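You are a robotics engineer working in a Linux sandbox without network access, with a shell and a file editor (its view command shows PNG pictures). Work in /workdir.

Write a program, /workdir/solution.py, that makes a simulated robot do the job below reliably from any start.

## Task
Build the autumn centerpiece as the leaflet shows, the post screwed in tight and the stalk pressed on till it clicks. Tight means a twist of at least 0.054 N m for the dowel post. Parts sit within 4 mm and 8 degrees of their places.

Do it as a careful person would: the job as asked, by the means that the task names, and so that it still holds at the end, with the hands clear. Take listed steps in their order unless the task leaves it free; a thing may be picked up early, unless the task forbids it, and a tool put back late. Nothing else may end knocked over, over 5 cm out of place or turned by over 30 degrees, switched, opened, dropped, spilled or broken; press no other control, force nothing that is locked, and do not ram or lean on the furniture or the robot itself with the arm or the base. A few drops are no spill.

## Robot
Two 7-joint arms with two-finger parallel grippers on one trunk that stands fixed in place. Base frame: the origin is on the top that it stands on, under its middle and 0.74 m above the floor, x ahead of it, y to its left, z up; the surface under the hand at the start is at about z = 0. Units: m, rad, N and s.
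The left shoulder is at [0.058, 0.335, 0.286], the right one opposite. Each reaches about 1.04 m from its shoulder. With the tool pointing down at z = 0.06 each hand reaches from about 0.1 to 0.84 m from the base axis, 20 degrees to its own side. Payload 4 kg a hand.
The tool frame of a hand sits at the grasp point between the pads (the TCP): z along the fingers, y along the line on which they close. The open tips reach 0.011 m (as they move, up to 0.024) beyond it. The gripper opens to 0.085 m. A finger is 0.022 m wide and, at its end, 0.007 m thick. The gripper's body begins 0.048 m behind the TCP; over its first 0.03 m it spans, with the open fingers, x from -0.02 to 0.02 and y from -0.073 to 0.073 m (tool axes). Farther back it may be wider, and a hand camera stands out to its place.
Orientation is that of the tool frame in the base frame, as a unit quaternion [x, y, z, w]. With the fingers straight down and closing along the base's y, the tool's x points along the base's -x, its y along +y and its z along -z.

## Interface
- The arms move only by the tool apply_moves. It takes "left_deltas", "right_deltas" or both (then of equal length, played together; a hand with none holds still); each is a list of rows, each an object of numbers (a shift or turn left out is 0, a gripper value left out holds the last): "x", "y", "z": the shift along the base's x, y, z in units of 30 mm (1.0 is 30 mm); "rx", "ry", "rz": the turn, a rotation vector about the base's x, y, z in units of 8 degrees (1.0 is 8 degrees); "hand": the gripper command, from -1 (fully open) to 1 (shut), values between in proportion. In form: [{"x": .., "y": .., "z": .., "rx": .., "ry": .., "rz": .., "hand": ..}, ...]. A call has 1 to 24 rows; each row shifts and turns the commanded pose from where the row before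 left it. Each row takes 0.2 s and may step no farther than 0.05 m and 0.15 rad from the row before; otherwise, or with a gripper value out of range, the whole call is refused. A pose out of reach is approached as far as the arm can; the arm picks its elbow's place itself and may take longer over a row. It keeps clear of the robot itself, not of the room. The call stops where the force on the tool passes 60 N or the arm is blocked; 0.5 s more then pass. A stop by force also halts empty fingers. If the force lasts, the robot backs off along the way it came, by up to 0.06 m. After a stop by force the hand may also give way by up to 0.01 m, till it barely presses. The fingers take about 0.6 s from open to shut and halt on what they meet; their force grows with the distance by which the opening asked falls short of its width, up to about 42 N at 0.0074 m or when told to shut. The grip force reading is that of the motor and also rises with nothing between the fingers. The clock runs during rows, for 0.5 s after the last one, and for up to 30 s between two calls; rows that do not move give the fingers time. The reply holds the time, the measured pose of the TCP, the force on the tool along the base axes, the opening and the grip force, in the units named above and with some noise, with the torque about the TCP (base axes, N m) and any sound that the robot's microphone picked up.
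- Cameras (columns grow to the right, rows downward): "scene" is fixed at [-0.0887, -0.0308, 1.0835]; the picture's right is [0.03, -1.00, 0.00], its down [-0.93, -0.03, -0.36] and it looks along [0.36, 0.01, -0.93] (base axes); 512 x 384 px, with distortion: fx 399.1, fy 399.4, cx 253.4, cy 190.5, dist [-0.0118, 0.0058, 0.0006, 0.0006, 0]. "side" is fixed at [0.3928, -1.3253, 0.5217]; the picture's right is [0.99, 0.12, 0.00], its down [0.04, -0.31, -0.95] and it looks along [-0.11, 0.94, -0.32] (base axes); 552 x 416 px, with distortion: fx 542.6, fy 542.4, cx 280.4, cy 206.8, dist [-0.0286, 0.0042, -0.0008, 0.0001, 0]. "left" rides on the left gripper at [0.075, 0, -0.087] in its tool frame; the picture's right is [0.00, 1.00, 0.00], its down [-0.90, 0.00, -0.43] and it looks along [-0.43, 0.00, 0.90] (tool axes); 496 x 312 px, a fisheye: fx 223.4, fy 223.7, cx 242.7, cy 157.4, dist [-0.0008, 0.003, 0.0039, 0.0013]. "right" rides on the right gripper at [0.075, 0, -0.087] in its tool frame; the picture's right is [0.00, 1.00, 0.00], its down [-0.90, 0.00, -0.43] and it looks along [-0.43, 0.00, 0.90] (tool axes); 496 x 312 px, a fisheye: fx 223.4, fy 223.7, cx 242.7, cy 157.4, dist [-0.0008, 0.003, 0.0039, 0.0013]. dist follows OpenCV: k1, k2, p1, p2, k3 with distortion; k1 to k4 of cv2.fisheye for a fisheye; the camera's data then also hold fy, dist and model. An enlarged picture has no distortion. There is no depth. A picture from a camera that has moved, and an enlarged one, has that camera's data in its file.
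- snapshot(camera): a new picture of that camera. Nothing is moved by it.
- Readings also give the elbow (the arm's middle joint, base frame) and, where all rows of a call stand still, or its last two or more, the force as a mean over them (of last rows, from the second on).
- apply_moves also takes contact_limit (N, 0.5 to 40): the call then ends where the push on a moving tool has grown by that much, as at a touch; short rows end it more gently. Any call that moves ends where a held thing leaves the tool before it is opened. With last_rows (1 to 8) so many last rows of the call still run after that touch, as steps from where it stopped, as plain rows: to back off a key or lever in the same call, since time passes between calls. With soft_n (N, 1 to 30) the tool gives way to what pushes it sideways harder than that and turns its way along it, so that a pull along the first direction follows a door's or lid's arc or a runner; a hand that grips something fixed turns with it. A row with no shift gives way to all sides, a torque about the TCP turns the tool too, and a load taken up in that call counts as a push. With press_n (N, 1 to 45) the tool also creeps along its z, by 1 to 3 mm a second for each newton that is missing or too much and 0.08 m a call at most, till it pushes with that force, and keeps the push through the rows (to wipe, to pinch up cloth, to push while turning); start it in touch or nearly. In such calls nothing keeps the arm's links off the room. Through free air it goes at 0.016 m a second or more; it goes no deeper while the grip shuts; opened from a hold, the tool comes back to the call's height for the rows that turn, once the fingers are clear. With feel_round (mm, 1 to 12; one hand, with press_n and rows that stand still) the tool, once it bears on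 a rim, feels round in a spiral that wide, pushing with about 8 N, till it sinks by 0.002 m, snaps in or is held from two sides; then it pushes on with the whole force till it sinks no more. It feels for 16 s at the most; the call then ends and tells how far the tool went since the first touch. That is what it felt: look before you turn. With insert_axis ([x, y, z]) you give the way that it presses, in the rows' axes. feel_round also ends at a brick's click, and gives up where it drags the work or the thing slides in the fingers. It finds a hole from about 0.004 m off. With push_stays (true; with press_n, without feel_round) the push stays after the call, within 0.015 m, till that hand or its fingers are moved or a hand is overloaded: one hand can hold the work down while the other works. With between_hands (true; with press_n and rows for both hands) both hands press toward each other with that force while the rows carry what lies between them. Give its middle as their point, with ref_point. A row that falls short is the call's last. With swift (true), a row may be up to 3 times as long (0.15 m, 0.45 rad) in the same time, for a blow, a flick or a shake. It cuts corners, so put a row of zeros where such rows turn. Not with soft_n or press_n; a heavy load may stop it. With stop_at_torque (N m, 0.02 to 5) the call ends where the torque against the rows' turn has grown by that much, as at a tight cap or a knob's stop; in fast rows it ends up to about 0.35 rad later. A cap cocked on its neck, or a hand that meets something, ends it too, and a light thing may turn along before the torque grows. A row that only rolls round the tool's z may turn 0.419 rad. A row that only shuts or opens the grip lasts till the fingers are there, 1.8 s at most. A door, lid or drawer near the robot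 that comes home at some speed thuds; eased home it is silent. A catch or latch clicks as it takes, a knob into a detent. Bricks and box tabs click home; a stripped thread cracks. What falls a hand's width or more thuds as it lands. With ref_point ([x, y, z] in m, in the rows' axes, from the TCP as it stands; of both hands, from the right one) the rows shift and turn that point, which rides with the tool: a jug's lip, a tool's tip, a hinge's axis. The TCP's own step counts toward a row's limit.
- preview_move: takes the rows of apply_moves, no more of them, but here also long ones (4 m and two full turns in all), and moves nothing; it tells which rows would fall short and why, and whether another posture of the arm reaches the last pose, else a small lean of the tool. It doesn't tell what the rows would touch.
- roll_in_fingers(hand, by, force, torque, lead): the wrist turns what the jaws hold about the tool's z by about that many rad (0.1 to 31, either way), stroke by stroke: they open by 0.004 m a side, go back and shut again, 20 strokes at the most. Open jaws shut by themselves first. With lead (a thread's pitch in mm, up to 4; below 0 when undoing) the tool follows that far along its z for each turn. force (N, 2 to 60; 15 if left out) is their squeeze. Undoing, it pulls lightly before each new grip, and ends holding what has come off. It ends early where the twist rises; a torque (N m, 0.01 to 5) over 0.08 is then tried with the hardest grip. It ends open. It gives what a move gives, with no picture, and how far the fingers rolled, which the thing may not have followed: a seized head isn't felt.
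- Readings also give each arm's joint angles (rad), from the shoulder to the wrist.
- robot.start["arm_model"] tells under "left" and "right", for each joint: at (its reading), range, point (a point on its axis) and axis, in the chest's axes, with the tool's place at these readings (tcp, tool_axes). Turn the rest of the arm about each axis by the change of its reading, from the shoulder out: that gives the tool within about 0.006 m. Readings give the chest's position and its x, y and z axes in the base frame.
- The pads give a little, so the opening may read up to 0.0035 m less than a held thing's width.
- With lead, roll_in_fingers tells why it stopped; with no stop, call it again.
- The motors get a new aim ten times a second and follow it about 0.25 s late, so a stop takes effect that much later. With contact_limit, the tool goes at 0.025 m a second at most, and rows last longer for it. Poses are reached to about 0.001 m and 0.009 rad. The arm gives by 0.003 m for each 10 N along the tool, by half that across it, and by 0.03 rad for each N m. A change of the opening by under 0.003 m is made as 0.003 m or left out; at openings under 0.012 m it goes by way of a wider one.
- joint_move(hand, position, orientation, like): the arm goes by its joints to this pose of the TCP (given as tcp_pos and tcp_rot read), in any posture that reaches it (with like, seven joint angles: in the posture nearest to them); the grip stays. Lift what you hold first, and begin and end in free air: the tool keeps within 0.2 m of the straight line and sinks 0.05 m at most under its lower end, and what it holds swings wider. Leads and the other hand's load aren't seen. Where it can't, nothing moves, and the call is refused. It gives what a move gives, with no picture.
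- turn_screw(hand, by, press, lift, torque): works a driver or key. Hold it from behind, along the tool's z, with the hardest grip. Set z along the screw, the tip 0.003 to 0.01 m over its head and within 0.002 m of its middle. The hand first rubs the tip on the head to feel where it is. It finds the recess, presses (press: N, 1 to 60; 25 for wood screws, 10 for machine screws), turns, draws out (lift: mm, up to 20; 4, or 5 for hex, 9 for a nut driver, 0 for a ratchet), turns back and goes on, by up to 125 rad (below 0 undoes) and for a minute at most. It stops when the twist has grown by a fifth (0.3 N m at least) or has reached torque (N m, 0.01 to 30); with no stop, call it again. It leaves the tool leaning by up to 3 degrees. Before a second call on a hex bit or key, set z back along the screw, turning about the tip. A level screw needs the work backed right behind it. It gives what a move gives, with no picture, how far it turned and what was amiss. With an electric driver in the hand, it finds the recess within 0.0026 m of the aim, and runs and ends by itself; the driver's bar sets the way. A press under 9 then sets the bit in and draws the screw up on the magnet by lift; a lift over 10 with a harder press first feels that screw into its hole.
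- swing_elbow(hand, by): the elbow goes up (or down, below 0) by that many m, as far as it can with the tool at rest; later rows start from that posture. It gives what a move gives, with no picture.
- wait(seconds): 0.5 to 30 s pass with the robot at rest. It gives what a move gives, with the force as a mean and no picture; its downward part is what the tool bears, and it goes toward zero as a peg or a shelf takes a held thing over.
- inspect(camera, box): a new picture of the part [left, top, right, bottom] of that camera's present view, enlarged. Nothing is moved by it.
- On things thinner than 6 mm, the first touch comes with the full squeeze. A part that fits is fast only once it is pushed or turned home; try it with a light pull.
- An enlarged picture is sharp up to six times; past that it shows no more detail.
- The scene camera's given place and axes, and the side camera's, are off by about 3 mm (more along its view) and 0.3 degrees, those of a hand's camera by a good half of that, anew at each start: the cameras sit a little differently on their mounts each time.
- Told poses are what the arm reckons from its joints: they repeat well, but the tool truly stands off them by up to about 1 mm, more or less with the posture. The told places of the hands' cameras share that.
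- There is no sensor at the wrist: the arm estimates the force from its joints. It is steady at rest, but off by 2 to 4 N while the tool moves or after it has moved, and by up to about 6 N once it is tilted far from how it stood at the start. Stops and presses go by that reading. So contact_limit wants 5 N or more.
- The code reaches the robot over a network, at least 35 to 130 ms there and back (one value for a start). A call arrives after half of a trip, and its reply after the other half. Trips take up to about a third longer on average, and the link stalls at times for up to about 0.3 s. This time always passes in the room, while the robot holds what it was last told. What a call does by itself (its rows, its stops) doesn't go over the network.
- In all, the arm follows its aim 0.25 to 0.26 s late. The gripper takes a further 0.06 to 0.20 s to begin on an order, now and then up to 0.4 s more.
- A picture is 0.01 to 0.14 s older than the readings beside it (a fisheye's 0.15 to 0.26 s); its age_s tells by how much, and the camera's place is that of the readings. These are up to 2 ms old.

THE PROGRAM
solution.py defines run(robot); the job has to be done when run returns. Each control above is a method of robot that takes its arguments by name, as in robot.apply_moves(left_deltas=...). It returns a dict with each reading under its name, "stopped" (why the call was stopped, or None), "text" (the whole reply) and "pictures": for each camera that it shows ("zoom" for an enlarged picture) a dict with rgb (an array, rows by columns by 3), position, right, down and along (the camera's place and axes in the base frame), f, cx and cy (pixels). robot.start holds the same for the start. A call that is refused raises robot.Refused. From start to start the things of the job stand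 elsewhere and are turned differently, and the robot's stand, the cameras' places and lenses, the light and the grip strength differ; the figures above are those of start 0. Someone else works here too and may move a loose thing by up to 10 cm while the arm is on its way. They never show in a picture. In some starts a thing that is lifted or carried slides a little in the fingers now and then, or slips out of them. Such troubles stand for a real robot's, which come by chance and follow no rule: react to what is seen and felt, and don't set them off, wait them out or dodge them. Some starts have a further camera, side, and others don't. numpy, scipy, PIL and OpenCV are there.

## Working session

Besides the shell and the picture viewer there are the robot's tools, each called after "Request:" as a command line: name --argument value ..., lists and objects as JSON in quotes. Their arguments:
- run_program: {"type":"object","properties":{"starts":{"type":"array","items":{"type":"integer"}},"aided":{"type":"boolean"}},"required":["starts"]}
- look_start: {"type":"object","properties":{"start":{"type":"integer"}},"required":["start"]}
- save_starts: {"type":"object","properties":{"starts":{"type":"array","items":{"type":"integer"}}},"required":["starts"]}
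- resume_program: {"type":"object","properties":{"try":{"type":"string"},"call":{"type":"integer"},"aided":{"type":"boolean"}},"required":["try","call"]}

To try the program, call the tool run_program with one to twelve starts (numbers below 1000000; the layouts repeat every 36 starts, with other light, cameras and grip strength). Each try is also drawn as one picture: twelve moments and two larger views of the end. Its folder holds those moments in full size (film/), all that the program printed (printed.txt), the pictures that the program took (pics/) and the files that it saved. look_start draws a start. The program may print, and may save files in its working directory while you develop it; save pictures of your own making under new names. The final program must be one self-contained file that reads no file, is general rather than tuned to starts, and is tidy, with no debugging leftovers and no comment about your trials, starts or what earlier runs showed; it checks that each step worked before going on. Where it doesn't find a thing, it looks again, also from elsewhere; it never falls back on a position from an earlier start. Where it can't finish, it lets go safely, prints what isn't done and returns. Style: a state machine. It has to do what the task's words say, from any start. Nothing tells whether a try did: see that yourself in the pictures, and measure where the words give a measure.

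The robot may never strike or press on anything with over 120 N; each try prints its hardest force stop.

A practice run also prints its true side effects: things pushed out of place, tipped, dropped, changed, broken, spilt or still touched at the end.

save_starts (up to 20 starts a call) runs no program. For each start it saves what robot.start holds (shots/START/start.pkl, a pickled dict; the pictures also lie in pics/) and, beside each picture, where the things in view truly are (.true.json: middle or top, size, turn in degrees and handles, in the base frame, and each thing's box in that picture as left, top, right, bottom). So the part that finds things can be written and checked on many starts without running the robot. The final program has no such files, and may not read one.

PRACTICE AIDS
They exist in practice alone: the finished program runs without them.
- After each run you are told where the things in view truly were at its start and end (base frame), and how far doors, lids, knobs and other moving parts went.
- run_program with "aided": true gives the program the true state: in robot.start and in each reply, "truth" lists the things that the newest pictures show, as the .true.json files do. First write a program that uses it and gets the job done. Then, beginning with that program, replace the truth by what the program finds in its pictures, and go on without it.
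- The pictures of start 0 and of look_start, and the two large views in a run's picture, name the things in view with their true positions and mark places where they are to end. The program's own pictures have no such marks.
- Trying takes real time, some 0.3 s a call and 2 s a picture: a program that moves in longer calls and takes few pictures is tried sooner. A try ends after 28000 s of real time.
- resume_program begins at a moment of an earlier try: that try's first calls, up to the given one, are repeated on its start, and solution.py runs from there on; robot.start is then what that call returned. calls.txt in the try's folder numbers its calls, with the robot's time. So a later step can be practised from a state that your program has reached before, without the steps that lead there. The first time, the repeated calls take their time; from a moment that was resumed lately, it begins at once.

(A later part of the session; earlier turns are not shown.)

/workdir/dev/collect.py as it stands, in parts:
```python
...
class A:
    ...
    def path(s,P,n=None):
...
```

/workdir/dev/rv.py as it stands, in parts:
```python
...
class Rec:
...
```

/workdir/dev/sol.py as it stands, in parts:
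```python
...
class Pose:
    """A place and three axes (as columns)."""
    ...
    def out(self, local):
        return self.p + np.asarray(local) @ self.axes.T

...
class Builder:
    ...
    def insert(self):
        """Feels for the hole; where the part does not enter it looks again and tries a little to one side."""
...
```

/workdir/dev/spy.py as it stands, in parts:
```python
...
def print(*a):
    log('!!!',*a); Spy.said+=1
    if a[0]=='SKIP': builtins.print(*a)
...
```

```bash
cd /workdir; cat src/e_arm.py; cat dev/st.py; cat dev/spy.py
```

```text
# ---------------------------------------------------------------- the arms

OPEN = 0.085
TOUCH, PUSH, FIRM = 8, 13, 18      # N: what ends a move that should be free, and one that seats a part
UPPER_ARM, FOREARM, WRIST = 0.4208, 0.3144, 0.3095


def camera_pose(data):
    axes = np.array([data['right'], data['down'], data['along']]).T
    return Pose(data['position'], Rotation.from_matrix(axes).as_matrix())


def rows_between(start, poses):
    rows = []
    for pose in poses:
        step = np.r_[(pose.p - start.p) / 0.03, rotvec(pose.axes @ start.axes.T) / (8 * DEG)]
        rows.append(dict(zip(('x', 'y', 'z', 'rx', 'ry', 'rz'), map(float, step))))
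        start = pose
    return rows


def straight(start, end, step=0.045):
    count = max(np.linalg.norm(end.p - start.p) / step,
                np.linalg.norm(rotvec(end.axes @ start.axes.T)) / 0.14, 1)
    count = int(np.ceil(count))
    return [start.toward(end, (i + 1) / count) for i in range(count)]


def off_mast(points):
    """Level distance from the mast that carries the scene camera."""
    return np.hypot(points[..., 0] - 0.014 + 0.25 * points[..., 2], points[..., 1])


class Posture:
    """An arm with its elbow up, at one pose or many.

    Its values: the wrist's azimuth, elevation and distance from the shoulder, and the wrist's roll, bend and twist.
    """

    def __init__(self, arm, values):
        self.arm, self.values = arm, values
        self.azimuth, self.elevation, self.distance, self.roll, self.bend, self.twist = values.T

    @classmethod
    def of(cls, arm, places, axes):
        x, y, z = (places - WRIST * axes[..., 2] - arm.shoulder).T
        wrist = [np.arctan2(y, x), np.arctan2(z, np.hypot(x, y)), np.sqrt(x * x + y * y + z * z)]
        hand = cls(arm, np.array(2 * wrist).T).forearm().swapaxes(-1, -2) @ axes
        turn = np.arctan2(hand[..., 2, 1], -hand[..., 2, 0])
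        return cls(arm, np.array(wrist + [np.arctan2(hand[..., 1, 2], hand[..., 0, 2]),
                                          np.arccos(np.clip(hand[..., 2, 2], -1, 1)), wrap(np.pi + arm.sign * turn)]).T)

    def angle_of(self, link, other):
        """Between a link of the arm and the line from the shoulder to the wrist."""
        return np.arccos(np.clip((link ** 2 + self.distance ** 2 - other ** 2) / (2 * link * self.distance), -1, 1))

    def forearm(self):
        pitch = np.pi / 2 - self.elevation + self.angle_of(FOREARM, UPPER_ARM)
        return Rotation.from_euler('ZY', np.array([self.azimuth, pitch]).T).as_matrix()

    def point(self, distance, elevation):
        direction = heading(self.azimuth).T * np.cos(elevation) + np.multiply.outer(UP, np.sin(elevation))
        return self.arm.shoulder + (distance * direction).T

    def elbow(self):
        return self.point(UPPER_ARM, self.elevation + self.angle_of(UPPER_ARM, FOREARM))

    def tool(self):
        hand = np.array([self.roll, self.bend, self.arm.sign * (self.twist - np.pi)]).T
        axes = self.forearm() @ Rotation.from_euler('ZYZ', hand).as_matrix()
        return self.point(self.distance, self.elevation) + WRIST * axes[..., 2], axes

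    def joints(self):
        upper, lower = self.angle_of(UPPER_ARM, FOREARM), self.angle_of(FOREARM, UPPER_ARM)
        return np.array([-self.arm.sign * self.azimuth, np.pi / 2 - self.elevation - upper, 0.0, upper + lower,
                         self.arm.sign * self.roll, self.bend, self.twist])

    def margin(self, room):
        """How far it is from a joint's limit, the shelf, the camera's mast and the idle arm; 1 is at ease."""
        elbow, wrist, (place, axes) = self.elbow(), self.point(self.distance, self.elevation), self.tool()
        limb = np.concatenate([np.linspace(place - 0.045 * axes[..., 2], wrist, 5), [(2 * wrist + elbow) / 3]])
        gaps = [off_mast(limb).min(0) - 0.082, off_mast(elbow) - 0.115]
        gaps += [np.linalg.norm((limb - pole)[..., :2], axis=-1).min(0) - 0.12
                 for pole in (self.arm.other.shoulder, room.parking(self.arm.other).p)]
        outermost = np.maximum(elbow[..., 1], wrist[..., 1])
        return np.min([(self.distance - 0.262) / 0.04, (0.715 - self.distance) / 0.04,
                       (self.distance * np.cos(self.elevation) - 0.1) / 0.05, (2.6 - abs(self.azimuth)) / 0.2,
                       (2.4 - abs(self.roll)) / 0.4, (1.98 - self.bend) / 0.15, (self.bend - 0.25) / 0.2,
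                       (2.87 - abs(self.twist)) / 0.25, (room.shelf_y - 0.04 - outermost) / 0.04,
                       np.min(gaps, 0) / 0.04], axis=0)

    def strain(self, room):
        """A cost that grows toward those limits, and is infinite a little beyond them."""
        margin = np.maximum(self.margin(room), -0.2)
        return np.where(margin > -0.2, np.exp(-2 * margin) + 2 * np.exp(-10 * margin), np.inf)


class Arm:
    """One arm: its readings, the pose last asked of it, and what it holds."""

    def __init__(self, robot, side):
        self.robot, self.side = robot, side
        self.sign = 1 if side == 'left' else -1
        self.shoulder = np.array([0.059, 0.335 * self.sign, 0.286])
        self.other = None
        self.load = None             # the held part, with its pose in the tool frame
        self.cast = 0.0              # of its camera's colours
        self.clicks = 0
        self.blocked = False         # whether it has failed to follow a route
        self.read(robot.start)
        self.aim = self.pose
        self.lens = robot.start['pictures'][side]
        self.mount = self.pose.inverse() @ camera_pose(self.lens)

    def read(self, reply):
        def reading(name):
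            return np.array(reply[f'{self.side}_{name}'], float)
        self.pose = Pose(reading('tcp_pos'), Rotation.from_quat(reading('tcp_rot')).as_matrix())
        self.joints, self.elbow, self.width = reading('joint angles'), reading('elbow'), float(reading('grip_width'))

    def call(self, control, **arguments):
        """Runs a control. After a stop, or a control that moves by itself, the aim is where the tool is."""
        reply = getattr(self.robot, control)(**arguments)
        self.read(reply)
        self.other.read(reply)
        self.clicks += any(line.startswith('heard') and ('snap' in line or 'click' in line)
                           for line in reply['text'].splitlines())
        if reply['stopped'] or control != 'apply_moves':
            self.aim = self.pose
        return reply

    def play(self, poses, opening=None, **options):
        """Runs through the poses, one a row. Returns the last reply."""
        rows = rows_between(self.aim, poses)
        if opening is not None:
            rows[0]['hand'] = float(np.clip(1 - 2 * opening / OPEN, -1, 1))
        for first in range(0, len(rows), 24):
            self.aim = poses[min(first + 24, len(poses)) - 1]
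            reply = self.call('apply_moves', **{f'{self.side}_deltas': rows[first:first + 24]}, **options)
            if reply['stopped']:
                break
        return reply

    def slide(self, target, step=0.045, **options):
        return self.play(straight(self.aim, target, step) + [target], **options)

    def set_fingers(self, opening):
        row = {'hand': float(np.clip(1 - 2 * opening / OPEN, -1, 1))}
        return self.call('apply_moves', **{f'{self.side}_deltas': [row]})

    def picture(self, box, focus):
        data = self.robot.inspect(camera=self.side, box=[int(edge) for edge in box])['pictures']['zoom']
        tool = Pose(self.pose.p, camera_pose(data).axes @ self.mount.axes.T)
        return Picture(data, tool @ self.mount, tool, self.width, focus, self.load and self.held(), self.cast)

    def pixels(self, points):
        """Where points of the tool frame show in the fisheye picture."""
        seen = self.mount.into(points)
        angle = np.arctan2(np.linalg.norm(seen[..., :2], axis=-1, keepdims=True), seen[..., 2:])
        return [self.lens['cx'], self.lens['cy']] + self.lens['f'] * angle * unit(seen[..., :2])

    def would_see(self, pose, points):
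        """Whether the camera sees the points past the fingers and their load, with the tool at a pose."""
        points, eye = pose.into(points), self.mount.p
        pixels = self.pixels(points)
        within = ((pixels > 15) & (pixels < np.array(self.lens['rgb'].shape[1::-1]) - 15)).all(-1)
        return within & ~behind_fingers(eye, points, self.width) & ~self.load.covers(eye, points)

    def look(self, point, reach):
        """An enlarged picture of what lies within reach of a point."""
        point_in_hand = self.pose.into(point)
        half = np.clip(self.lens['f'] * np.arctan(reach / np.linalg.norm(point_in_hand - self.mount.p)), 42, 150)
        middle = np.clip(self.pixels(point_in_hand), half, np.array(self.lens['rgb'].shape[1::-1]) - half)
        return self.picture(np.r_[middle - half, middle + half], point)

    def look_wide(self):
        """Two enlarged pictures of the table beyond the fingers."""
        camera = self.pose @ self.mount
        sight = camera.axes @ [0, -0.3, 1]
        focus = camera.p + sight * (0.03 - camera.p[2]) / sight[2]
        x, y = self.lens['cx'], self.lens['cy']
        return [self.picture([left, y - 147, left + 170, y + 23], focus) for left in (x - 155, x - 15)]

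    def calibrate(self):
        """Finds where the camera truly sits from where it sees the finger pads."""
        pictures = []
        for opening in (0.03, 0.06):
            self.set_fingers(opening)
            pictures.append(self.look(self.pose.out([0, 0, 0.003]), opening / 2 + 0.016))
        found = fit(lambda now, picture: pad_edges(picture.tool.shifted(now.p), picture.opening), (), Pose([0, 0, 0]),
                    self.pose.p, freedom((1.8, 1.3, 2.2), axes=self.pose.axes), pictures, effort=3)
        if found.support > 0.6:
            self.mount = self.mount.shifted(-found.pose.p @ self.pose.axes)
        self.set_fingers(OPEN)

    def held(self):
        """The held part as it stands in the room."""
        return Part(self.load.kind, self.pose @ self.load.pose)

    def balls(self):
        hand = hand_balls(min(max(self.width, 0), OPEN))
        return hand if self.load is None else np.vstack([hand, part_balls(self.load)])

    def posture(self, places, axes):
        return Posture.of(self, places, axes)

    def route(self, start, end, room):
        """Straight up, across by the arm's joints and above everything, and straight down."""
        first, last = (self.posture(pose.p, pose.axes).values for pose in
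                       (self.clear_of(room, start), self.clear_of(room, end)))
        if start is self.aim:
            first[5] = self.joints[6] + wrap(first[5] - self.joints[6])
        count = int(np.linalg.norm((last - first) / [0.07, 0.09, 0.035, 0.1, 0.1, 0.12])) + 2
        places, axes = Posture(self, np.linspace(first, last, count)).tool()
        needed = places[:, 2] + room.rise(self.balls(), places, axes, 0.022)
        needed = ndimage.maximum_filter1d(needed, 5, mode='nearest')
        hill = np.minimum(np.maximum.accumulate(needed), np.maximum.accumulate(needed[::-1])[::-1])
        places[:, 2] = np.maximum(places[:, 2], hill)
        across = [Pose(*pair) for pair in zip(places, axes)]
        stops = [start, across[0], *across, across[-1], end, end]
        return [pose for pair in zip(stops, stops[1:]) for pose in straight(*pair)]

    def reaches(self, room, *ends):
        """Whether the arm can go from where it is to these poses, one after the other."""
        poses = [pose for pair in zip((self.aim, *ends), ends) for pose in self.route(*pair, room)]
        posture = self.posture(np.array([pose.p for pose in poses]), np.array([pose.axes for pose in poses]))
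        margin = posture.margin(room)
        if margin.min() < min(-0.3, margin[0] - 0.1):
            return False
        picks = sorted(set(np.linspace(len(poses) - 1, 0, 24).round().astype(int)))
        rows = rows_between(self.aim, [poses[i] for i in picks])
        try:
            return 'fall short' not in self.robot.preview_move(**{f'{self.side}_deltas': rows})['text']
        except self.robot.Refused:
            return False

    def travel(self, end, room, opening=None):
        """Follows a route in short legs, and keeps the elbow up between them."""
        if np.linalg.norm(self.aim.p - self.pose.p) > 0.003:
            self.aim = self.pose
        poses = self.route(self.aim, end, room)
        for leg in np.array_split(poses, (len(poses) + 13) // 14):
            if np.linalg.norm(self.elbow - self.posture(self.pose.p, self.pose.axes).elbow()) > 0.055:
                self.call('swing_elbow', hand=self.side, by=0.2)
            self.expect_at(leg[-1], self.play([*leg, leg[-1]], opening))

    def tangled(self):
        """Whether the arm has got far from the posture that its routes count on."""
        return self.blocked or abs(self.joints - self.posture(self.pose.p, self.pose.axes).joints()).max() > 1.3

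    def unwind(self, pose):
        """Goes to a high pose by the joints, out of whatever posture the arm has got into."""
        self.blocked = False
        self.slide(self.pose.raised(max(pose.p[2] - self.pose.p[2], 0)))
        self.call('joint_move', hand=self.side, position=pose.p.tolist(),
                  orientation=Rotation.from_matrix(pose.axes).as_quat().tolist(),
                  like=self.posture(pose.p, pose.axes).joints().tolist())

    def go(self, end, step=0.02, **options):
        """A straight move that must get there."""
        self.expect_at(end, self.slide(end, step, **options))

    def dock(self, target, gap, tip=(0, 0, 0)):
        """Comes to a gap above the target. Returns the aim that makes up for the arm's miss at a point of the tool."""
        self.go(target.raised(gap), contact_limit=TOUCH)
        return target.shifted(target.raised(gap).out(tip) - self.pose.out(tip))

    def clear_of(self, room, pose, margin=0.015):
        """The pose, raised as far as needed for the hand and its load to be above everything."""
        return pose.raised(max(room.rise(self.balls(), pose.p[None], pose.axes[None], margin)[0], 0))

    def expect_at(self, pose, reply):
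        if reply['stopped']:
            raise Trouble(f"the {self.side} arm was stopped on its way: {reply['stopped']}")
        off = np.linalg.norm(self.pose.p - pose.p) + 0.1 * np.linalg.norm(rotvec(self.pose.axes @ pose.axes.T))
        if off > 0.008:
            self.aim, self.blocked = self.pose, True
            raise Trouble(f'the {self.side} arm fell short by {off:.3f} m')
# python3 dev/st.py 022_start4 'cone right' [maxlines] : the log of one step
import sys
n=int(sys.argv[3]) if len(sys.argv)>3 else 60; skip=int(sys.argv[4]) if len(sys.argv)>4 else 0
on=False; out=[]
for l in open(f'/workdir/runs/{sys.argv[1]}/log.txt'):
    t=l[6:].strip()
    if t.startswith('=='): on=sys.argv[2] in t
    if on: out.append(' '.join(l.split())[:170].replace('the force on the tool changed by as much as was asked','touch'))
print('\n'.join(out[skip:skip+n]))
# practice-only recording: pictures, truth, fits, calls
import pickle,time,traceback,builtins
NAMES={'dowel post':POST,'large wooden leaf':LARGE_LEAF,'small wooden leaf':SMALL_LEAF,'orange wooden pumpkin':ORANGE,'lilac wooden pumpkin':LILAC,'cream wooden pumpkin':CREAM,'pegged pine cone':CONE,'candle holder':HOLDER,'red silk dahlia':RED,'yellow silk dahlia':YELLOW,'pink silk dahlia':PINK,'dinner candle':CANDLE,'centerpiece plank':PLANK}
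np.set_printoptions(precision=1,suppress=True,linewidth=220,floatmode='fixed')
class Spy: log=None; clock=0; B=None; state=''; n=0; truth=None; out=None; calls=0; t0=time.time(); depth=0
def log(*a):
    Spy.log=Spy.log or open('log.txt','w'); builtins.print('%5.0f'%Spy.clock,*a,file=Spy.log,flush=True)
def print(*a):
    log('!!!',*a); Spy.said+=1
    if a[0]=='SKIP': builtins.print(*a)
class TimeUp(Exception): pass
Spy.cap=3900
Spy.said=0; Spy.where=[]
def watch(T):
    B=Spy.B; busy=B.todo and Spy.state not in('choose','locate','search','survey','plan') and B.step.kind
    for t in T:
        kind=NAMES.get(t['name']); same=[w for w in Spy.where if w['name']==t['name']]; twins=2 if kind in(CONE,HOLDER,CANDLE) else 1
        d=[np.linalg.norm(np.subtract(w['centre'],t['centre'])) for w in same]
        if not same or (min(d)>0.03 and len(same)<twins): Spy.where.append(dict(t)); continue
        if kind is busy and (B.arm.load or Spy.state!='grasp'):
            if min(d)>0.003: min(same,key=lambda w:w.get('age',1e9) if twins>1 and 'age' in w and w['step']==B.step.name else 1e6+np.linalg.norm(np.subtract(w['centre'],B.part.middle))).update(t,age=0,step=B.step.name)
            continue
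        w=same[int(np.argmin(d))]
        if min(d)>0.006 or abs(w.get('tilt',0)-t.get('tilt',0))>10:
            if not any(p.kind is kind and np.linalg.norm(p.middle-t['centre'])<0.006 for p in B.room.built): log('    ~~ moved',t['name'],np.array(w['centre'])*1000,'->',np.array(t['centre'])*1000,'tilt',w.get('tilt'),t.get('tilt'),'yaw',w.get('yaw'),t.get('yaw'))
            w.update(t)
def keep(rec):
    Spy.out=Spy.out or open('rec.pkl','wb'); pickle.dump(rec,Spy.out); Spy.out.flush()
def pp(p): return (p.p,p.axes)
class Tap:
    def __init__(s,robot): s._r=robot; s.start=robot.start; s.Refused=robot.Refused
    def __getattr__(s,name):
        def f(**k):
            if time.time()-Spy.t0>Spy.cap: raise TimeUp()
            r=getattr(s._r,name)(**k); Spy.calls+=1; Spy.clock=r.get('clock',Spy.clock) or Spy.clock
            if r.get('truth') is not None and name=='inspect': Spy.truth=r['truth']; watch(Spy.truth)
            if 'left_wrist_force' in r: Spy.F={a:np.array(r[a+'_wrist_force']) for a in('left','right')}
            if name=='inspect': Spy.raw=r['pictures']['zoom']
            extra=[l for l in r['text'].split('\n') if l.strip() and not l.startswith(('clock','left_','right_','chest','stopped')) and not any(w in l for w in('joints allow','head pan','hardest press')) and name!='swing_elbow'] if name not in('inspect','preview_move') else []
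            if name=='preview_move' and 'fall short' in r['text']:
                if Spy.clock!=getattr(Spy,'pv',0): log('    preview:',r['text'][:150].replace('\n',' '))
                Spy.pv=Spy.clock
            elif name=='joint_move': log('    joint_move #%d'%Spy.calls,r['stopped'])
            elif r['stopped'] and name not in('preview_move','swing_elbow') or extra:
                a=Spy.B.arm.side; log('   ',name,'#%d'%Spy.calls,(r['stopped'] or '').split(';')[0].replace('the force on the tool changed by as much as was asked','touch')[:110],'|'.join(extra)[:160],'F',np.array(r[a+'_wrist_force']),'z %.1f'%(r[a+'_tcp_pos'][2]*1000))
            return r
        return f
_picture=Arm.picture
def picture(s,box,focus):
    P=_picture(s,box,focus); P.n=Spy.n; P.truth=Spy.truth; Spy.n+=1; B=Spy.B
    keep(dict(type='pic',n=P.n,state=Spy.state,step=B.step.name if B.todo else '',side=s.side,cast=s.cast,loose=[(p.kind.name,pp(p.pose)) for p in B.room.loose],png=cv2.imencode('.png',Spy.raw['rgb'])[1],pic={k:Spy.raw[k] for k in('f','cx','cy')},camera=pp(P.camera),tool=pp(P.tool),width=P.opening,focus=focus,truth=Spy.truth,load=P.load and (P.load.kind.name,pp(P.load.pose)),built=[(p.kind.name,pp(p.pose)) for p in B.room.built],plank=B.room.plank and pp(B.room.plank),trays={k:pp(t) for k,t in B.room.trays.items()},leaflet=B.room.leaflet and pp(B.room.leaflet)))
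    return P
Arm.picture=picture
def vs_truth(kind,pose,T):
    m=pose.out([0,0,0.054 if kind is CANDLE else kind.height/2]); c=[t for t in T or [] if NAMES.get(t['name']) is kind]
    if not c: return 'at %s tilt %.0f'%(m*1000,np.degrees(np.arccos(pose.axis[2])))
    t=min(c,key=lambda t:np.linalg.norm(m-t['centre']))
    return 'err %s tilt %.0f/%d'%((m-t['centre'])*1000,np.degrees(np.arccos(np.clip(pose.axis[2],-1,1))),t['tilt'])
_fit_part=fit_part; FITS=[]
def fit_part(kind,pose,motions,pictures,*a,**k):
    f=_fit_part(kind,pose,motions,pictures,*a,**k); FITS.append((kind,f,pictures)); return f
def note(tag,kind,pose):
    c=[x for x in FITS if x[0] is kind]; k,f,P=min(c[::-1],key=lambda x:np.linalg.norm(x[1].pose.p-pose.p))
    keep(dict(type='fit',tag=tag,kind=kind.name,pose=pp(f.pose),pics=[p.n for p in P],support=f.support,fill=f.fill,state=Spy.state))
    log('   ',tag,kind.name,'pics',[p.n for p in P],'%.2f(%.2f)+%.2f'%(f.support,f.weakest,f.fill),vs_truth(kind,f.pose,P[-1].truth)); FITS.clear()
def spy(name,after=None,is_state=True):
    old=getattr(Builder,name)
    def f(s,*a,**k):
        if is_state:
            Spy.state=name
            if name=='choose' and s.todo: log('==',s.step.name,'#%d'%Spy.calls,'real %.0f'%(time.time()-Spy.t0))
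            elif name=='review': log('== review',s.doubted[-1].name,'#%d'%Spy.calls)
            elif name in('search','resurvey','recover','set_down','leave','press','screw','drag'): log('  ',name,'#%d'%Spy.calls)
        before=s.arm.load and s.arm.load.pose
        try: r=old(s,*a,**k)
        except Trouble:
            if FITS and name in('grasp','see_load','see_guide','locate','check'): note('FAILED',FITS[-1][0],FITS[-1][1].pose)
            raise
        try: after and after(s,before)
        except Exception as e: log('    (hook failed)',name,repr(e))
        return r
    f.__name__=name; setattr(Builder,name,f)
def after_survey(s,_):
    for p in s.room.loose:
        c=[x for x in FITS if x[1].pose is p.pose][0]; log('    survey',p.kind.name,'%.2f'%c[1].score,vs_truth(p.kind,p.pose,[t for P in c[2] for t in P.truth or []]))
    log('    missing',[k.name for k in s.missing()],'cast',s.left.cast*100,s.right.cast*100); FITS.clear()
def after_load(s,before):
    now=s.arm.load.pose; note('load d%s %.1fdeg'%((now.p-before.p)*1000,np.degrees(np.arccos(min(1,now.axis@before.axis)))),s.arm.load.kind,s.arm.held().pose)
def after_guide(s,_): note('guide',s.step.guide,FITS[-1][1].pose)
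def after_plan(s,_):
    g=s.part.pose.inverse()@s.pick.pose; log('    plan',s.arm.side,'stopover' if s.stopover else '','tilt %.0f'%np.degrees(np.arctan2(-g.axes[2,0],-g.axes[2,2])),'price %.1f w %.0f'%(s.pick.grip.price,s.pick.grip.width*1000),'cost %.1f+%.1f open %.0f drop %.0f'%(s.pick.cost,s.place.cost,s.pick.opening*1000,s.place.drop*1000),'#%d'%Spy.calls)
def after_depth(s,_):
    if s.arm.load: log('    %s foot z %.1f'%(Spy.state,s.arm.held().pose.p[2]*1000),'F',Spy.F[s.arm.side],'w %.1f'%(s.arm.width*1000),'#%d'%Spy.calls)
for n in('review','abandon','drag','calibrate','done','resurvey','choose','search','grasp','carry','screw','press','release','set_down','leave','recover'): spy(n)
spy('survey',after_survey); spy('locate',lambda s,_:note('locate',s.part.kind,s.part.pose)); spy('plan',after_plan)
spy('insert',after_depth); spy('lower',after_depth); spy('check',lambda s,_:note('check',FITS[-1][0],FITS[-1][1].pose))
spy('see_load',after_load,False); spy('see_guide',after_guide,False)
TRIES=9
_finish=Builder.finish
def finish(s):
    if not s.todo or s.todo[0].kind is POST: return _finish(s)
    print('SKIP',s.step.name); s.todo.pop(0); s.troubles=0; s.last_seen=None; return s.choose
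Builder.finish=finish
def run(robot):
    Spy.B=Builder(Tap(robot))
    try: Spy.B.run()
    except TimeUp: log('!!! time is up')
    except Exception: log(traceback.format_exc()); raise
    log('END',len(Spy.B.todo),'real %.0f'%(time.time()-Spy.t0))
```

```bash
cd /workdir; grep -v "stops so far" runs/028_start81/log.txt | grep -v preview | cut -c1-190 | sed -n 30,100p; ls runs/028_start81
```

```text
  208     roll_in_fingers #70 the twist at the wrist rose to the torque asked for fingers rolled: 2.513|strokes: 3 F [-0.9 -1.6 -0.2] z 153.4
  219     roll_in_fingers #71 the twist at the wrist rose to the torque asked for fingers rolled: 0.035|strokes: 2 F [ 2.1 -2.2  0.4] z 153.2
  222 == large leaf at post #73 real 332
  231     locate large leaf pics [23, 24] 1.36(1.36)+1.00 err [ 0.0 -1.1 -2.0] tilt 0/0
  231     plan left  tilt -24 price 0.0 w 48 cost 2.8+3.7 open 64 drop 12 #83
  247     load d[ 0.6 -0.1  0.1] 0.6deg large leaf pics [27] 1.29(1.29)+1.00 err [ 0.4 -1.2 -2.0] tilt 0/0
  258     guide post pics [28, 29] 0.73(0.70)+0.50 err [ 0.1 -0.9 -0.3] tilt 0/0
  258     load d[ 0.4  0.0 -0.2] 0.6deg large leaf pics [30] 1.25(1.25)+1.00 err [-0.1 -1.4 -1.2] tilt 1/0
  262     load d[ 0.0 -0.1 -0.2] 0.7deg large leaf pics [31] 1.22(1.22)+1.00 err [ 0.0 -2.1 -1.1] tilt 1/0
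  262     guide post pics [28, 29, 31] 0.73(0.70)+0.50 err [ 0.1 -0.9 -0.1] tilt 0/0
  267     insert foot z 150.3 F [ 3.3 -1.1  0.9] w 47.2 #108
  273     lower foot z 42.3 F [ 6.2 -0.6  1.6] w 47.2 #110
  277     check large leaf pics [32] 1.34(1.34)+0.84 err [ 0.7 -2.3  0.1] tilt 1/0
  277 == orange pumpkin at post #113 real 390
  285     locate orange pumpkin pics [33, 34] 1.46(1.46)+0.84 err [-0.6 -0.3 -0.6] tilt 30/30
  285     plan left  tilt -24 price 0.0 w 58 cost 0.6+0.9 open 73 drop 0 #122
  302     load d[-0.0 -0.0  0.0] 0.4deg orange pumpkin pics [37] 1.25(1.25)+0.71 err [-0.4  0.1 -0.7] tilt 29/30
  312     guide post pics [38, 39] 0.84(0.84)+0.50 err [ 0.0 -0.7 -0.4] tilt 0/0
  312     load d[ 0.1 -0.1  0.2] 0.3deg orange pumpkin pics [40] 1.42(1.42)+0.87 err [-0.8 -0.7 -0.4] tilt 0/1
  317     load d[-0.1 -0.0  0.0] 0.1deg orange pumpkin pics [41] 1.48(1.48)+0.81 err [ 0.0 -1.2 -0.7] tilt 0/1
  317     guide post pics [38, 39, 41] 0.84(0.84)+0.50 err [ 0.0 -0.7 -0.2] tilt 0/0
  322     insert foot z 149.8 F [ 0.9 -1.3  1.1] w 57.5 #144
  329     lower foot z 35.9 F [ 1.5 -0.6 -0.2] w 57.5 #146
  332     check orange pumpkin pics [42] 1.17(1.17)+0.78 err [-0.7 -1.1 -0.4] tilt 0/0
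  332 == small leaf at post #149 real 463
  349     locate small leaf pics [43, 44] 1.31(1.29)+0.97 err [-0.2 -0.9 -1.5] tilt 0/0
  349     plan right  tilt -24 price 0.0 w 40 cost 2.9+2.7 open 56 drop 12 #161
  365     load d[ 1.1 -0.1  0.9] 0.7deg small leaf pics [47] 1.05(1.05)+0.70 err [-0.2 -0.2 -1.1] tilt 1/1
  376     apply_moves #175  heard: thud F [-0.6 -3.6 -0.7] z 227.0
  377     DROPPED at [ 279.1 -202.0  227.0]
  377 !!! carry: dropped on purpose
  377    recover #176
  379 == small leaf at post #178 real 508
  379    search #178
  390     ~~ moved small wooden leaf [ 347.0 -420.0   56.0] -> [ 221.0 -133.0    3.0] tilt 1 0 yaw -90.0 -84.0
  399 == small leaf at post #188 real 525
  418     locate small leaf pics [50, 51] 1.07(1.01)+0.64 err [-0.5 -1.2 -0.4] tilt 0/0
  418     plan left  tilt -24 price 0.0 w 40 cost 2.9+2.9 open 56 drop 12 #198
  418    drag #198
  444     apply_moves #208 stopped in row 2 (left hand): touch  F [ 1.5 -2.2  2.8] z 26.2
  445 !!! drag: the small leaf lay where it could not be gripped
  445    recover #209
  448 == small leaf at post #211 real 567
  461     locate small leaf pics [53, 54] 1.21(1.21)+0.82 err [ 0.6 -1.7 -1.0] tilt 0/0
  461     plan left  tilt -24 price 0.0 w 40 cost 2.9+2.9 open 56 drop 12 #220
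  461    drag #220
  487 !!! drag: the small leaf lay where it could not be gripped
  487    recover #231
  490 == small leaf at post #233 real 606
  494     ~~ moved small wooden leaf [ 221.0 -133.0    3.0] -> [ 203.0 -147.0    3.0] tilt 0 0 yaw -84.0 -43.0
  496     locate small leaf pics [56, 57] 1.02(1.01)+0.69 err [-0.4 -0.8  0.3] tilt 0/0
  507     plan right  tilt 34 price 6.9 w 40 cost 9.4+1.5 open 56 drop 4 #245
  526     load d[-0.0  0.0  0.2] 0.3deg small leaf pics [60] 1.03(1.03)+0.59 err [ 0.7 -1.2 -1.2] tilt 1/0
  536     guide post pics [61, 62] 0.72(0.70)+0.50 err [-0.7 -0.1 -1.3] tilt 0/0
  536     load d[-0.1 -0.0  0.2] 0.0deg small leaf pics [63] 1.04(1.04)+0.89 err [ 0.1 -1.9 -0.8] tilt 0/1
  539     load d[-0.1  0.0  0.2] 0.1deg small leaf pics [64] 1.02(1.02)+0.85 err [-0.3 -1.8 -1.3] tilt 0/1
  539     guide post pics [61, 62, 64] 0.68(0.61)+0.50 err [-0.6 -0.1 -1.3] tilt 0/0
  544     insert foot z 150.0 F [ 0.2 -4.4 -0.7] w 39.6 #270
  549     lower foot z 81.1 F [ 1.8 -3.3  0.0] w 39.6 #272
  552     check small leaf pics [65] 1.19(1.19)+0.79 err [ 0.2 -1.2 -0.2] tilt 1/0
  552 == lilac pumpkin at post #275 real 687
  567     locate lilac pumpkin pics [66, 67] 1.57(1.56)+0.98 err [-0.2  0.3 -1.1] tilt 0/0
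  567     plan right  tilt 30 price 0.3 w 48 cost 2.1+0.8 open 63 drop 0 #287
  583     load d[ 0.0 -0.1 -0.1] 0.4deg lilac pumpkin pics [70] 1.35(1.35)+0.97 err [-0.3  0.1 -0.3] tilt 1/1
  597     guide post pics [71, 72] 0.76(0.74)+0.50 err [-1.0 -0.1 -1.2] tilt 0/0
  597     load d[-0.0  0.0  0.0] 0.0deg lilac pumpkin pics [73] 1.39(1.39)+0.97 err [-0.8  0.5 -0.6] tilt 0/0
  602     load d[-0.1  0.0  0.1] 0.0deg lilac pumpkin pics [74] 1.38(1.38)+0.98 err [ 0.2  0.3 -1.2] tilt 0/0
  602     guide post pics [71, 72, 74] 0.71(0.45)+0.50 err [-0.9 -0.0 -1.3] tilt 0/0
  607     insert foot z 150.6 F [-1.0 -2.4  1.2] w 46.1 #313
  612     lower foot z 87.2 F [-0.5 -1.1 -0.1] w 46.1 #315
  615     check lilac pumpkin pics [75] 1.54(1.54)+0.92 err [ 0.3 -0.3 -0.4] tilt 1/0
calls.txt
film
film.png
log.txt
pics
printed.txt
rec.pkl
solution.py
```

```bash
cd /workdir; cat src/b_kit.py; cat dev/rv.py
```

```text
# ---------------------------------------------------------------- the kit

@dataclass(eq=False)
class Kind:
    """A sort of thing. Its frame has the origin at its foot and z along its axis."""
    name: str
    colours: tuple               # none where it looks like the table
    profile: np.ndarray          # (height, radius, raggedness) from foot to top
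    rims: np.ndarray             # of its holes: (x, y, z, radius)
    outline: np.ndarray = None   # (x, y) round a flat thing, counterclockwise
    width: float = 0.0           # between the pads
    grip_at: float = 0.0         # height of the grip
    grip_depth: float = 0.0      # of that point behind the fingertips
    tilts: tuple = ()            # of the hand against the axis, best first
    enters: float = 0.0          # how deep it sits in its hole
    rests: tuple = ()            # the leans of its axis at which it may come to rest
    peg: float = 0.0             # the length of a peg of another colour at its foot

    @property
    def flat(self):
        return self.outline is not None

    @property
    def height(self):
        return self.profile[-1, 0]

    @property
    def radius(self):
        return self.profile[:, 1].max()

    @property
    def size(self):
        """The radius of a ball round it."""
        return np.hypot(self.profile[:, 0] - self.height / 2, self.profile[:, 1]).max()

    @cached_property
    def bulk(self):
        """The middle of its volume."""
        heights = np.linspace(0, self.height, 50)
        return np.average(heights, weights=self.radius_at(heights) ** 2) * UP

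    @cached_property
    def body(self):
        """Points spread through its volume."""
        random = np.random.default_rng(0)
        if self.flat:
            return np.c_[self.outline * random.uniform(0.4, 0.85, (len(self.outline), 1)),
                         np.full(len(self.outline), self.height)]
        points = random.uniform([-self.radius, -self.radius, 0], [self.radius, self.radius, self.height], (600, 3))
        return points[np.hypot(points[:, 0], points[:, 1]) < 0.85 * self.radius_at(points[:, 2])]

    @cached_property
    def skin(self):
        """The points of its surface that it may rest on."""
        if self.flat:
            return np.vstack([np.c_[self.outline, np.zeros(len(self.outline))], [0, 0, 0]])
        return np.vstack([z * UP + r * heading(np.arange(16) * np.pi / 8) for z, r, _ in self.profile])

    def radius_at(self, heights):
        return np.interp(heights, self.profile[:, 0], self.profile[:, 1], left=0, right=0)

    def depth_under(self, lean):
        """How far it reaches below the middle of its volume when its axis leans so."""
        z, r, _ = self.profile.T
        return ((self.bulk[2] - z) * np.cos(lean) + r * np.sin(lean)).max()


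def make_kind(name, colours, profile, rims=(), outline=None, grip=(0, 0, 0), tilts=(), enters=0, rests=(0, 90), peg=0):
    profile = np.array([(*row, 0.2)[:3] for row in profile]) * MM
    return Kind(name, tuple(colours.split()), profile, np.reshape(rims, (-1, 4)) * MM,
                None if outline is None else np.array(outline) * MM, *np.array(grip) * MM,
                tuple(np.multiply(tilts, DEG)), enters * MM, tuple(np.multiply(rests, DEG)), peg * MM)


def pumpkin(name, colours, radius, height, tilts):
    shape = [(0, 0.42), (0.02, 0.58), (0.08, 0.74), (0.18, 0.88), (0.33, 0.97), (0.5, 1.0)]
    shape += [(1 - z, r) for z, r in shape[-2::-1]]
    return make_kind(name, colours, [(z * height, r * radius * 0.98, 0.022 * radius) for z, r in shape],
                     [(0, 0, z, r) for z, r in ((0, 6.5), (1, 5.5), (height - 1, 5.5), (height, 6.5))],
                     grip=(2 * radius, height / 2, 8), tilts=tilts, rests=(0, 28, 75))


def leaf(name, colour, length, width):
    share = np.linspace(0, 1, 57)[:-1]
    lobes = np.sin(np.pi * share) ** 0.78 * (0.845 + 0.155 * abs(np.sin(7 * np.pi * share)))
    edge = np.c_[(length + 1.6) * (0.5 - share), (width + 1.6) / 2 * lobes]
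    return make_kind(name, colour, [(0, length / 2), (5, length / 2)], [(0, 0, 0, 5.35), (0, 0, 5, 5.35)],
                     np.vstack([edge, -edge]), (width, 2.5, 4), (-24, -22, 34, 38, 44), rests=(0,))


def dahlia(colour):
    profile = [(0, 2.4), (0.6, 3), (38, 3), (42, 5, 1), (44.5, 14.5, 2), (47, 18, 2), (53.5, 15.8, 1.5),
               (57.7, 10.8, 1.2), (60.3, 4.5, 1.2), (62, 0.5, 1.2)]
    return make_kind(f'{colour} dahlia', colour, profile, grip=(41, 50, 8), tilts=ANY_TILT, enters=16,
                     rests=(0, 70, 180), peg=38)


def board(name, colour, length, width, height, corner, rims=()):
    angles = np.linspace(0, np.pi / 2, 6)
    quarter = np.c_[length / 2 - corner + corner * np.cos(angles), width / 2 - corner + corner * np.sin(angles)]
    half = np.vstack([quarter, quarter[::-1] * [-1, 1]])
    return make_kind(name, colour, [(0, length / 2, 0.5), (height, length / 2, 0.5)], rims, np.vstack([half, -half]),
                     (width, 0, 0))


ANY_TILT = (20, 30, 10, 40, 0, 46, -15, -30, -40, -46, 55, -55, -65, 65, -75, -90)
POST = make_kind('post', '', [(0, 2.4), (0.6, 3), (10, 3), (10.01, 5), (137, 5, 0.35), (138, 4.2)],
                 grip=(10, 124, 14), tilts=(0,), enters=10, peg=10)
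LARGE_LEAF, SMALL_LEAF = leaf('large leaf', 'green', 92, 48), leaf('small leaf', 'coral', 78, 40)
ORANGE = pumpkin('orange pumpkin', 'orange', 29, 42, (-24, 32, 38, -20, 44))
LILAC = pumpkin('lilac pumpkin', 'lilac', 24, 35, (20, 30, 10, 40, 0, -10, -20, -30, 46, -40))
CREAM = pumpkin('cream pumpkin', 'cream paper', 19, 28, ANY_TILT)
STALK = make_kind('stalk', 'olive', [(0, 10.3), (21, 7), (30.5, 7.5)], [(0, 0, 0, 6)],
                  grip=(15, 20, 8), tilts=(-75, -60, -90, -45, -30, 30, 45, 60, 75, 90, 10, -105), enters=11,
                  rests=(0, 97, 180))
CONE = make_kind('cone', 'scales', [(0, 3.4), (0.6, 4), (17, 4), (17.01, 6, 1), (20, 11, 1), (24, 17, 1),
                                    (31, 20.3, 1), (41, 20.3, 1), (48, 18, 1), (55, 14.7, 1), (64, 8.3, 1),
                                    (68, 3.5, 1), (69, 1, 1)],
                 grip=(42.5, 32, 8), tilts=(30, 20, 40, 46, 55, 65, 10, 0) + ANY_TILT[6:], enters=17,
                 rests=(0, 104, 65), peg=17)
HOLDER = make_kind('holder', 'brass glare', [(0, 11.4), (0.6, 12), (10, 12), (10.01, 17), (14, 17), (14.01, 14.5),
                                             (28, 14.5), (32, 17)], [(0, 0, 32, 12.3), (0, 0, 31, 11.3)],
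                   grip=(34, 24, 8), tilts=ANY_TILT, enters=10, rests=(0, 90, 180))
RED, YELLOW, PINK = DAHLIAS = dahlia('red'), dahlia('yellow'), dahlia('pink')
CANDLE = make_kind('candle', 'orange', [(0, 9.8), (0.7, 10.5), (98, 10.5), (108, 4), (108.01, 0.6), (116, 0.6)],
                   grip=(21, 78, 10), tilts=ANY_TILT, enters=18)

# The plank's y points to its back. Each hole: x, y, radius at the mouth.
HOLES = {'post': (0, 15, 4.25), 'cone left': (-72, 32, 5.3), 'cone right': (72, 32, 5.3),
         'holder left': (-127.5, 0, 13.3), 'holder right': (127.5, 0, 13.3),
         'dahlia left': (-60, -40, 4.3), 'dahlia middle': (0, -46.5, 4.3), 'dahlia right': (60, -40, 4.3)}
PLANK = board('plank', 'walnut', 320, 130, 31, 22,
              [(0, 15, 31, 7.5)] + [(x, y, 31 - d, r - d) for x, y, r in HOLES.values() for d in (0, 1)])
TRAY = board('tray', 'pale', 280, 220, 9, 12)
LEAFLET = board('leaflet', 'paper cream', 420, 297, 0.5, 1)
POST_BLOCK, CANDLE_BLOCK, PEG_BLOCK, RISER = (board('block', 'pale', side, side, height, 1)
                                              for side, height in ((28, 22), (36, 19), (26, 17), (26, 9)))


@dataclass(eq=False)
class Part:
    kind: Kind
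    pose: Pose

    @property
    def middle(self):
        return self.pose.out([0, 0, self.kind.height / 2])

    def covers(self, eye, points):
        """Whether it stands between the eye and these points."""
        kind, ends = self.kind, self.pose.into(points)
        sight = unit(self.pose.into(eye) - ends)
        if kind.flat:
            crossing = ends + sight * (kind.height - ends[:, 2:]) / np.maximum(sight[:, 2:], 1e-3)
            xs, ys = kind.outline[:len(kind.outline) // 2 + 1][::-1].T
            within = abs(crossing[:, 1]) < np.interp(crossing[:, 0], xs, ys, left=0, right=0)
            return within & (ends[:, 2] < kind.height - 0.0005)
        nearest = ((kind.height / 2 * UP - ends) * sight).sum(1, keepdims=True)
        steps = np.maximum(nearest + np.linspace(-kind.size, kind.size, 40), 0.001)
        line = ends[:, None] + steps[..., None] * sight[:, None]
        radii = kind.radius_at(line[..., 2])
        return ((radii > 0) & (np.hypot(line[..., 0], line[..., 1]) < 1.06 * radii)).any(1)
# viewer for rec.pkl
import sys,os; sys.path.insert(0,'/workdir/dev')
from vt import *
KINDS['plank']=PLANK
import glob
def rundir(r):
    return r if os.path.isdir(r) else sorted(glob.glob(f'/workdir/runs/{r}*'))[-1]
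def records(r):
    out=[]
    with open(rundir(r)+'/rec.pkl','rb') as f:
        while True:
            try: out.append(pickle.load(f))
            except Exception: break
    return out
class Rec:
    def __init__(s,r):
        R=records(r); s.pics={v['n']:v for v in R if v['type']=='pic'}; s.fits=[v for v in R if v['type']=='fit']; s.cache={}
    def __getitem__(s,n):
        if n not in s.cache:
            v=s.pics[n]; d=dict(v['pic']); d['rgb']=cv2.imdecode(v['png'],1)
            P=Picture(d,Pose(*v['camera']),Pose(*v['tool']),v['width'],v['focus'],v['load'] and Part(KINDS[v['load'][0]],Pose(*v['load'][1])),v.get('cast',0.0))
            P.raw=d['rgb']; P.v=v; P.n=n; s.cache[n]=P
        return s.cache[n]
    def room(s,n):
        v=s.pics[n]; r=Room(); r.trays={k:Pose(*t) for k,t in v['trays'].items()}; r.plank=v['plank'] and Pose(*v['plank']); r.leaflet=Pose(*v['leaflet']) if isinstance(v['leaflet'],tuple) else v['leaflet'] and Pose([r.trays['left'].p[0]+0.165,v['leaflet'],0])
        r.built=[Part(KINDS[k],Pose(*p)) for k,p in v['built']]; r.loose=[Part(KINDS[k],Pose(*p)) for k,p in v.get('loose',[])]; return r
    def shown(s,n,marks=True):
        P=s[n]; im=P.raw.copy()
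        if marks:
            for f in s.fits:
                if n in f['pics'] and (marks=='all' or n==f['pics'][-1] or len(f['pics'])<=2): draw(im,P,edges_of(KINDS[f['kind']],Pose(*f['pose']),P))
        cv2.putText(im,'%d %s %s'%(n,P.v['state'],P.v['step']),(3,22),0,0.7,(255,255,0),2); return im
if __name__=='__main__':
    R=Rec(sys.argv[1]); ns=[]
    for a in sys.argv[2].split(','): ns+=list(range(int(a.split('-')[0]),int(a.split('-')[-1])+1))
    cols=int(sys.argv[3]) if len(sys.argv)>3 else min(len(ns),4)
    sheet([R.shown(n,len(sys.argv)<5) for n in ns],cols,w=min(640,1600//cols))
```

```bash
cd /workdir; grep "stops so far" runs/028_start81/log.txt | head -3 | cut -c1-400; grep -n "" runs/028_start81/calls.txt | sed -n 222,234p | cut -c1-260; python3 - <<'E'
import sys; sys.path.insert(0,'/workdir/dev')
from rv import *
R=Rec('028_start81')
last=None
for n,v in R.pics.items():
    for t in v['truth'] or []:
        if t['name']=='small wooden leaf':
            pl=[u for u in v['truth'] if 'plank' in u['name']]
            k=(t['yaw'],tuple(np.round(t['centre'],3)))
            if k!=last: print(n,v['state'],v['step'],t['yaw'],t['centre'],pl and pl[0]['yaw'], v['plank'] and np.degrees(np.arctan2(v['plank'][1][1,0],v['plank'][1][0,0])).round(1))
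            last=k
for f in R.fits:
    if f['kind']=='small leaf': a=f['pose'][1]; print(f['tag'][:8],f['pics'],np.degrees(np.arctan2(a[1,0],a[0,0])).round(1))
E
```

```text
  484     apply_moves #229 stopped in row 1 (left hand): the force on the tool passed its limit at 60 N (the readings are from after the  stops so far: 1, the hardest at 60 N F [ 1.3 -2.3  5.3] z 31.5
  486     apply_moves #230 stopped in row 1 (left hand): touch stops so far: 1, the hardest at 60 N F [ 1.6 -1.7  2.0] z 31.0
  487     apply_moves #231  stops so far: 1, the hardest at 60 N F [-0.1 -1.0 -0.5] z 30.9
222:222 465.8 s preview_move
223:223 469.2 s apply_moves
224:224 472.6 s apply_moves
225:225 473.8 s swing_elbow
226:226 477.2 s apply_moves
227:227 480.4 s apply_moves
228:228 482.6 s apply_moves
229:229 483.9 s apply_moves
230:230 485.5 s apply_moves
231:231 486.9 s apply_moves
232:232 488.4 s wait
233:233 489.6 s apply_moves
234:234 489.8 s preview_move
0 calibrate post at post -90.0 [0.347, -0.421, 0.021] 95.0 None
47 grasp small leaf at post -90.0 [0.347, -0.42, 0.056] 95.0 94.6
48 search small leaf at post -84.0 [0.221, -0.133, 0.003] 95.0 94.6
53 locate small leaf at post -49.0 [0.223, -0.132, 0.003] 95.0 94.6
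56 locate small leaf at post -43.0 [0.203, -0.147, 0.003] 95.0 94.6
60 grasp small leaf at post -42.0 [0.203, -0.146, 0.038] 95.0 94.6
61 carry small leaf at post -85.0 [0.348, -0.182, 0.184] 95.0 94.6
62 carry small leaf at post -85.0 [0.258, -0.188, 0.184] 95.0 94.6
64 insert small leaf at post -85.0 [0.304, -0.184, 0.177] 95.0 94.6
65 check small leaf at post -80.0 [0.303, -0.185, 0.08] 95.0 94.6
143 locate cone at cone right -78.0 [0.304, -0.186, 0.08] 95.0 94.6
locate [43, 44] 89.8
load d[  [47] 90.0
locate [50, 51] 95.4
locate [53, 54] 130.7
locate [56, 57] 137.2
load d[- [60] 137.3
load d[- [63] 94.9
load d[- [64] 94.5
check [65] 99.3
```

```bash
cd /workdir; cat > dev/t24.py <<'E'
import sys,glob; sys.path.insert(0,'/workdir/dev')
from rv import *
def w(a): return (a+90)%180-90
for d in sorted(glob.glob('/workdir/runs/02[5-9]_start*')+glob.glob('/workdir/runs/03*_start*')):
    if not os.path.exists(d+'/rec.pkl'): continue
    R=Rec(d); out=[]
    for name,kn in (('large wooden leaf','large leaf'),('small wooden leaf','small leaf')):
        seq=[]; 
        for n,v in R.pics.items():
            T=v['truth'] or []
            for t in T:
                if t['name']==name and v['plank'] and np.hypot(*(np.array(t['centre'][:2])-Pose(*v['plank']).out([0,.015,0])[:2]))<0.006:
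                    py=np.degrees(np.arctan2(v['plank'][1][1,0],v['plank'][1][0,0]))
                    e=round(w(t['yaw']-py),0)
                    if not seq or abs(seq[-1][1]-e)>1.1 or (v['state']=='check' and kn in v['step']): seq.append((v['state'][:3]+':'+v['step'][:5],e))
        fit=[round(w(np.degrees(np.arctan2(f['pose'][1][1,0],f['pose'][1][0,0])-np.arctan2(R.pics[f['pics'][-1]]['plank'][1][1,0],R.pics[f['pics'][-1]]['plank'][1][0,0]))),1) for f in R.fits if f['kind']==kn and f['tag']=='check']
        out.append(' '.join('%s %d'%s for s in seq)+' fit %s'%[float(x) for x in fit])
    print(d.split('/')[-1],' | '.join(out))
E
python3 dev/t24.py
```

```text
025_start17 ins:large 0 che:large 0 fit [-0.3] | ins:small 0 che:small 0 fit [-0.1]
025_start18 ins:large 1 che:large 2 fit [2.0] | ins:small 0 che:small 0 fit [-0.1]
025_start22 ins:large 0 che:large 0 fit [0.2] | ins:small 0 che:small -1 fit [-0.6]
025_start23 ins:large -1 che:large -1 fit [-0.3] | ins:small -1 che:small -2 fit [-1.8]
025_start36 ins:large 0 che:large -1 fit [-0.2] | ins:small -1 che:small -1 fit [-0.2]
025_start37 ins:large 0 che:large 0 fit [-0.4] | ins:small 0 che:small 0 fit [-0.1]
025_start38 ins:large 0 che:large 0 fit [-0.2] | ins:small 0 che:small 0 fit [-0.6]
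025_start40 ins:large 0 che:large 0 fit [-0.0] | ins:small 0 che:small 1 fit [1.0]
025_start41 ins:large 0 che:large 2 fit [1.6] | ins:small 0 che:small 0 fit [-0.1]
025_start43 ins:large 0 che:large 0 fit [-0.3] | ins:small 0 che:small 0 fit [-0.4]
025_start44 ins:large 1 che:large 1 fit [0.3] | ins:small 1 che:small 0 car:cone  -2 fit [-0.7]
025_start9 ins:large 0 che:large -1 fit [-0.8] | ins:small 0 che:small -1 fit [-0.3]
026_start12  fit [] |  fit []
026_start15  fit [] |  fit []
026_start38  fit [] |  fit []
026_start40  fit [] |  fit []
026_start43  fit [] |  fit []
026_start44  fit [] |  fit []
027_start46 ins:large 0 che:large 2 fit [1.1] | ins:small 0 che:small -1 fit [-1.5]
027_start47  fit [] | ins:small 0 che:small 0 fit [0.1]
027_start48 ins:large 0 che:large -1 fit [-1.1] | ins:small 0 che:small 1 fit [0.7]
027_start49 ins:large 0 che:large 0 fit [-0.4] | ins:small 0 che:small 0 che:small 0 che:small 0 fit [0.1]
027_start50 ins:large 0 che:large 0 fit [0.2] | ins:small 0 che:small 0 fit [0.1]
027_start51 ins:large 1 che:large 1 fit [0.3] | ins:small 0 che:small 0 sea:cream -3 fit [0.3]
027_start52 ins:large 0 che:large 0 fit [0.6] | ins:small -1 che:small -1 fit [-0.1]
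027_start53 ins:large 0 che:large -1 fit [-0.5] | ins:small 0 che:small -1 fit [-0.8]
027_start54 ins:large 0 che:large 1 fit [1.3] | ins:small 0 che:small 0 fit [-0.4]
027_start55 ins:large 0 che:large 0 fit [0.3] | ins:small 0 che:small 0 fit [0.1]
027_start56 ins:large 0 che:large 0 fit [0.1] | ins:small 0 che:small 0 fit [0.5]
027_start57  fit [] |  fit []
028_start58 ins:large 1 che:large 1 fit [-0.0] | ins:small 1 che:small -1 fit [-1.1]
028_start59 ins:large 0 che:large 1 fit [0.2] | ins:small 0 che:small 0 fit [-0.3]
028_start72 ins:large 0 che:large 0 fit [-0.5] | ins:small 1 che:small 1 fit [0.4]
028_start73 ins:large 0 che:large 0 fit [0.4] | ins:small 0 che:small -1 fit [-1.1]
028_start74 ins:large 0 che:large 0 fit [-0.1] | ins:small 0 che:small 3 fit [2.3]
028_start75 ins:large 0 che:large 0 fit [0.1] | ins:small 0 che:small 0 fit [-0.0]
028_start76 ins:large 0 che:large -1 fit [-0.4] | ins:small 0 che:small 0 fit [-0.1]
028_start77 ins:large 0 che:large 0 fit [0.1] | ins:small 0 che:small 0 fit [0.1]
028_start78 ins:large 0 che:large 0 sea:orang -4 fit [0.3] | ins:small 0 che:small -1 fit [-1.0]
028_start79 ins:large 0 che:large 0 fit [-0.1] | ins:small 0 che:small 0 fit [-0.3]
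028_start80 ins:large 0 che:large 1 fit [1.1] | ins:small 0 che:small -1 fit [-1.2]
028_start81 ins:large 0 che:large 0 fit [0.5] | ins:small 0 che:small 5 loc:cone  7 fit [4.7]
```

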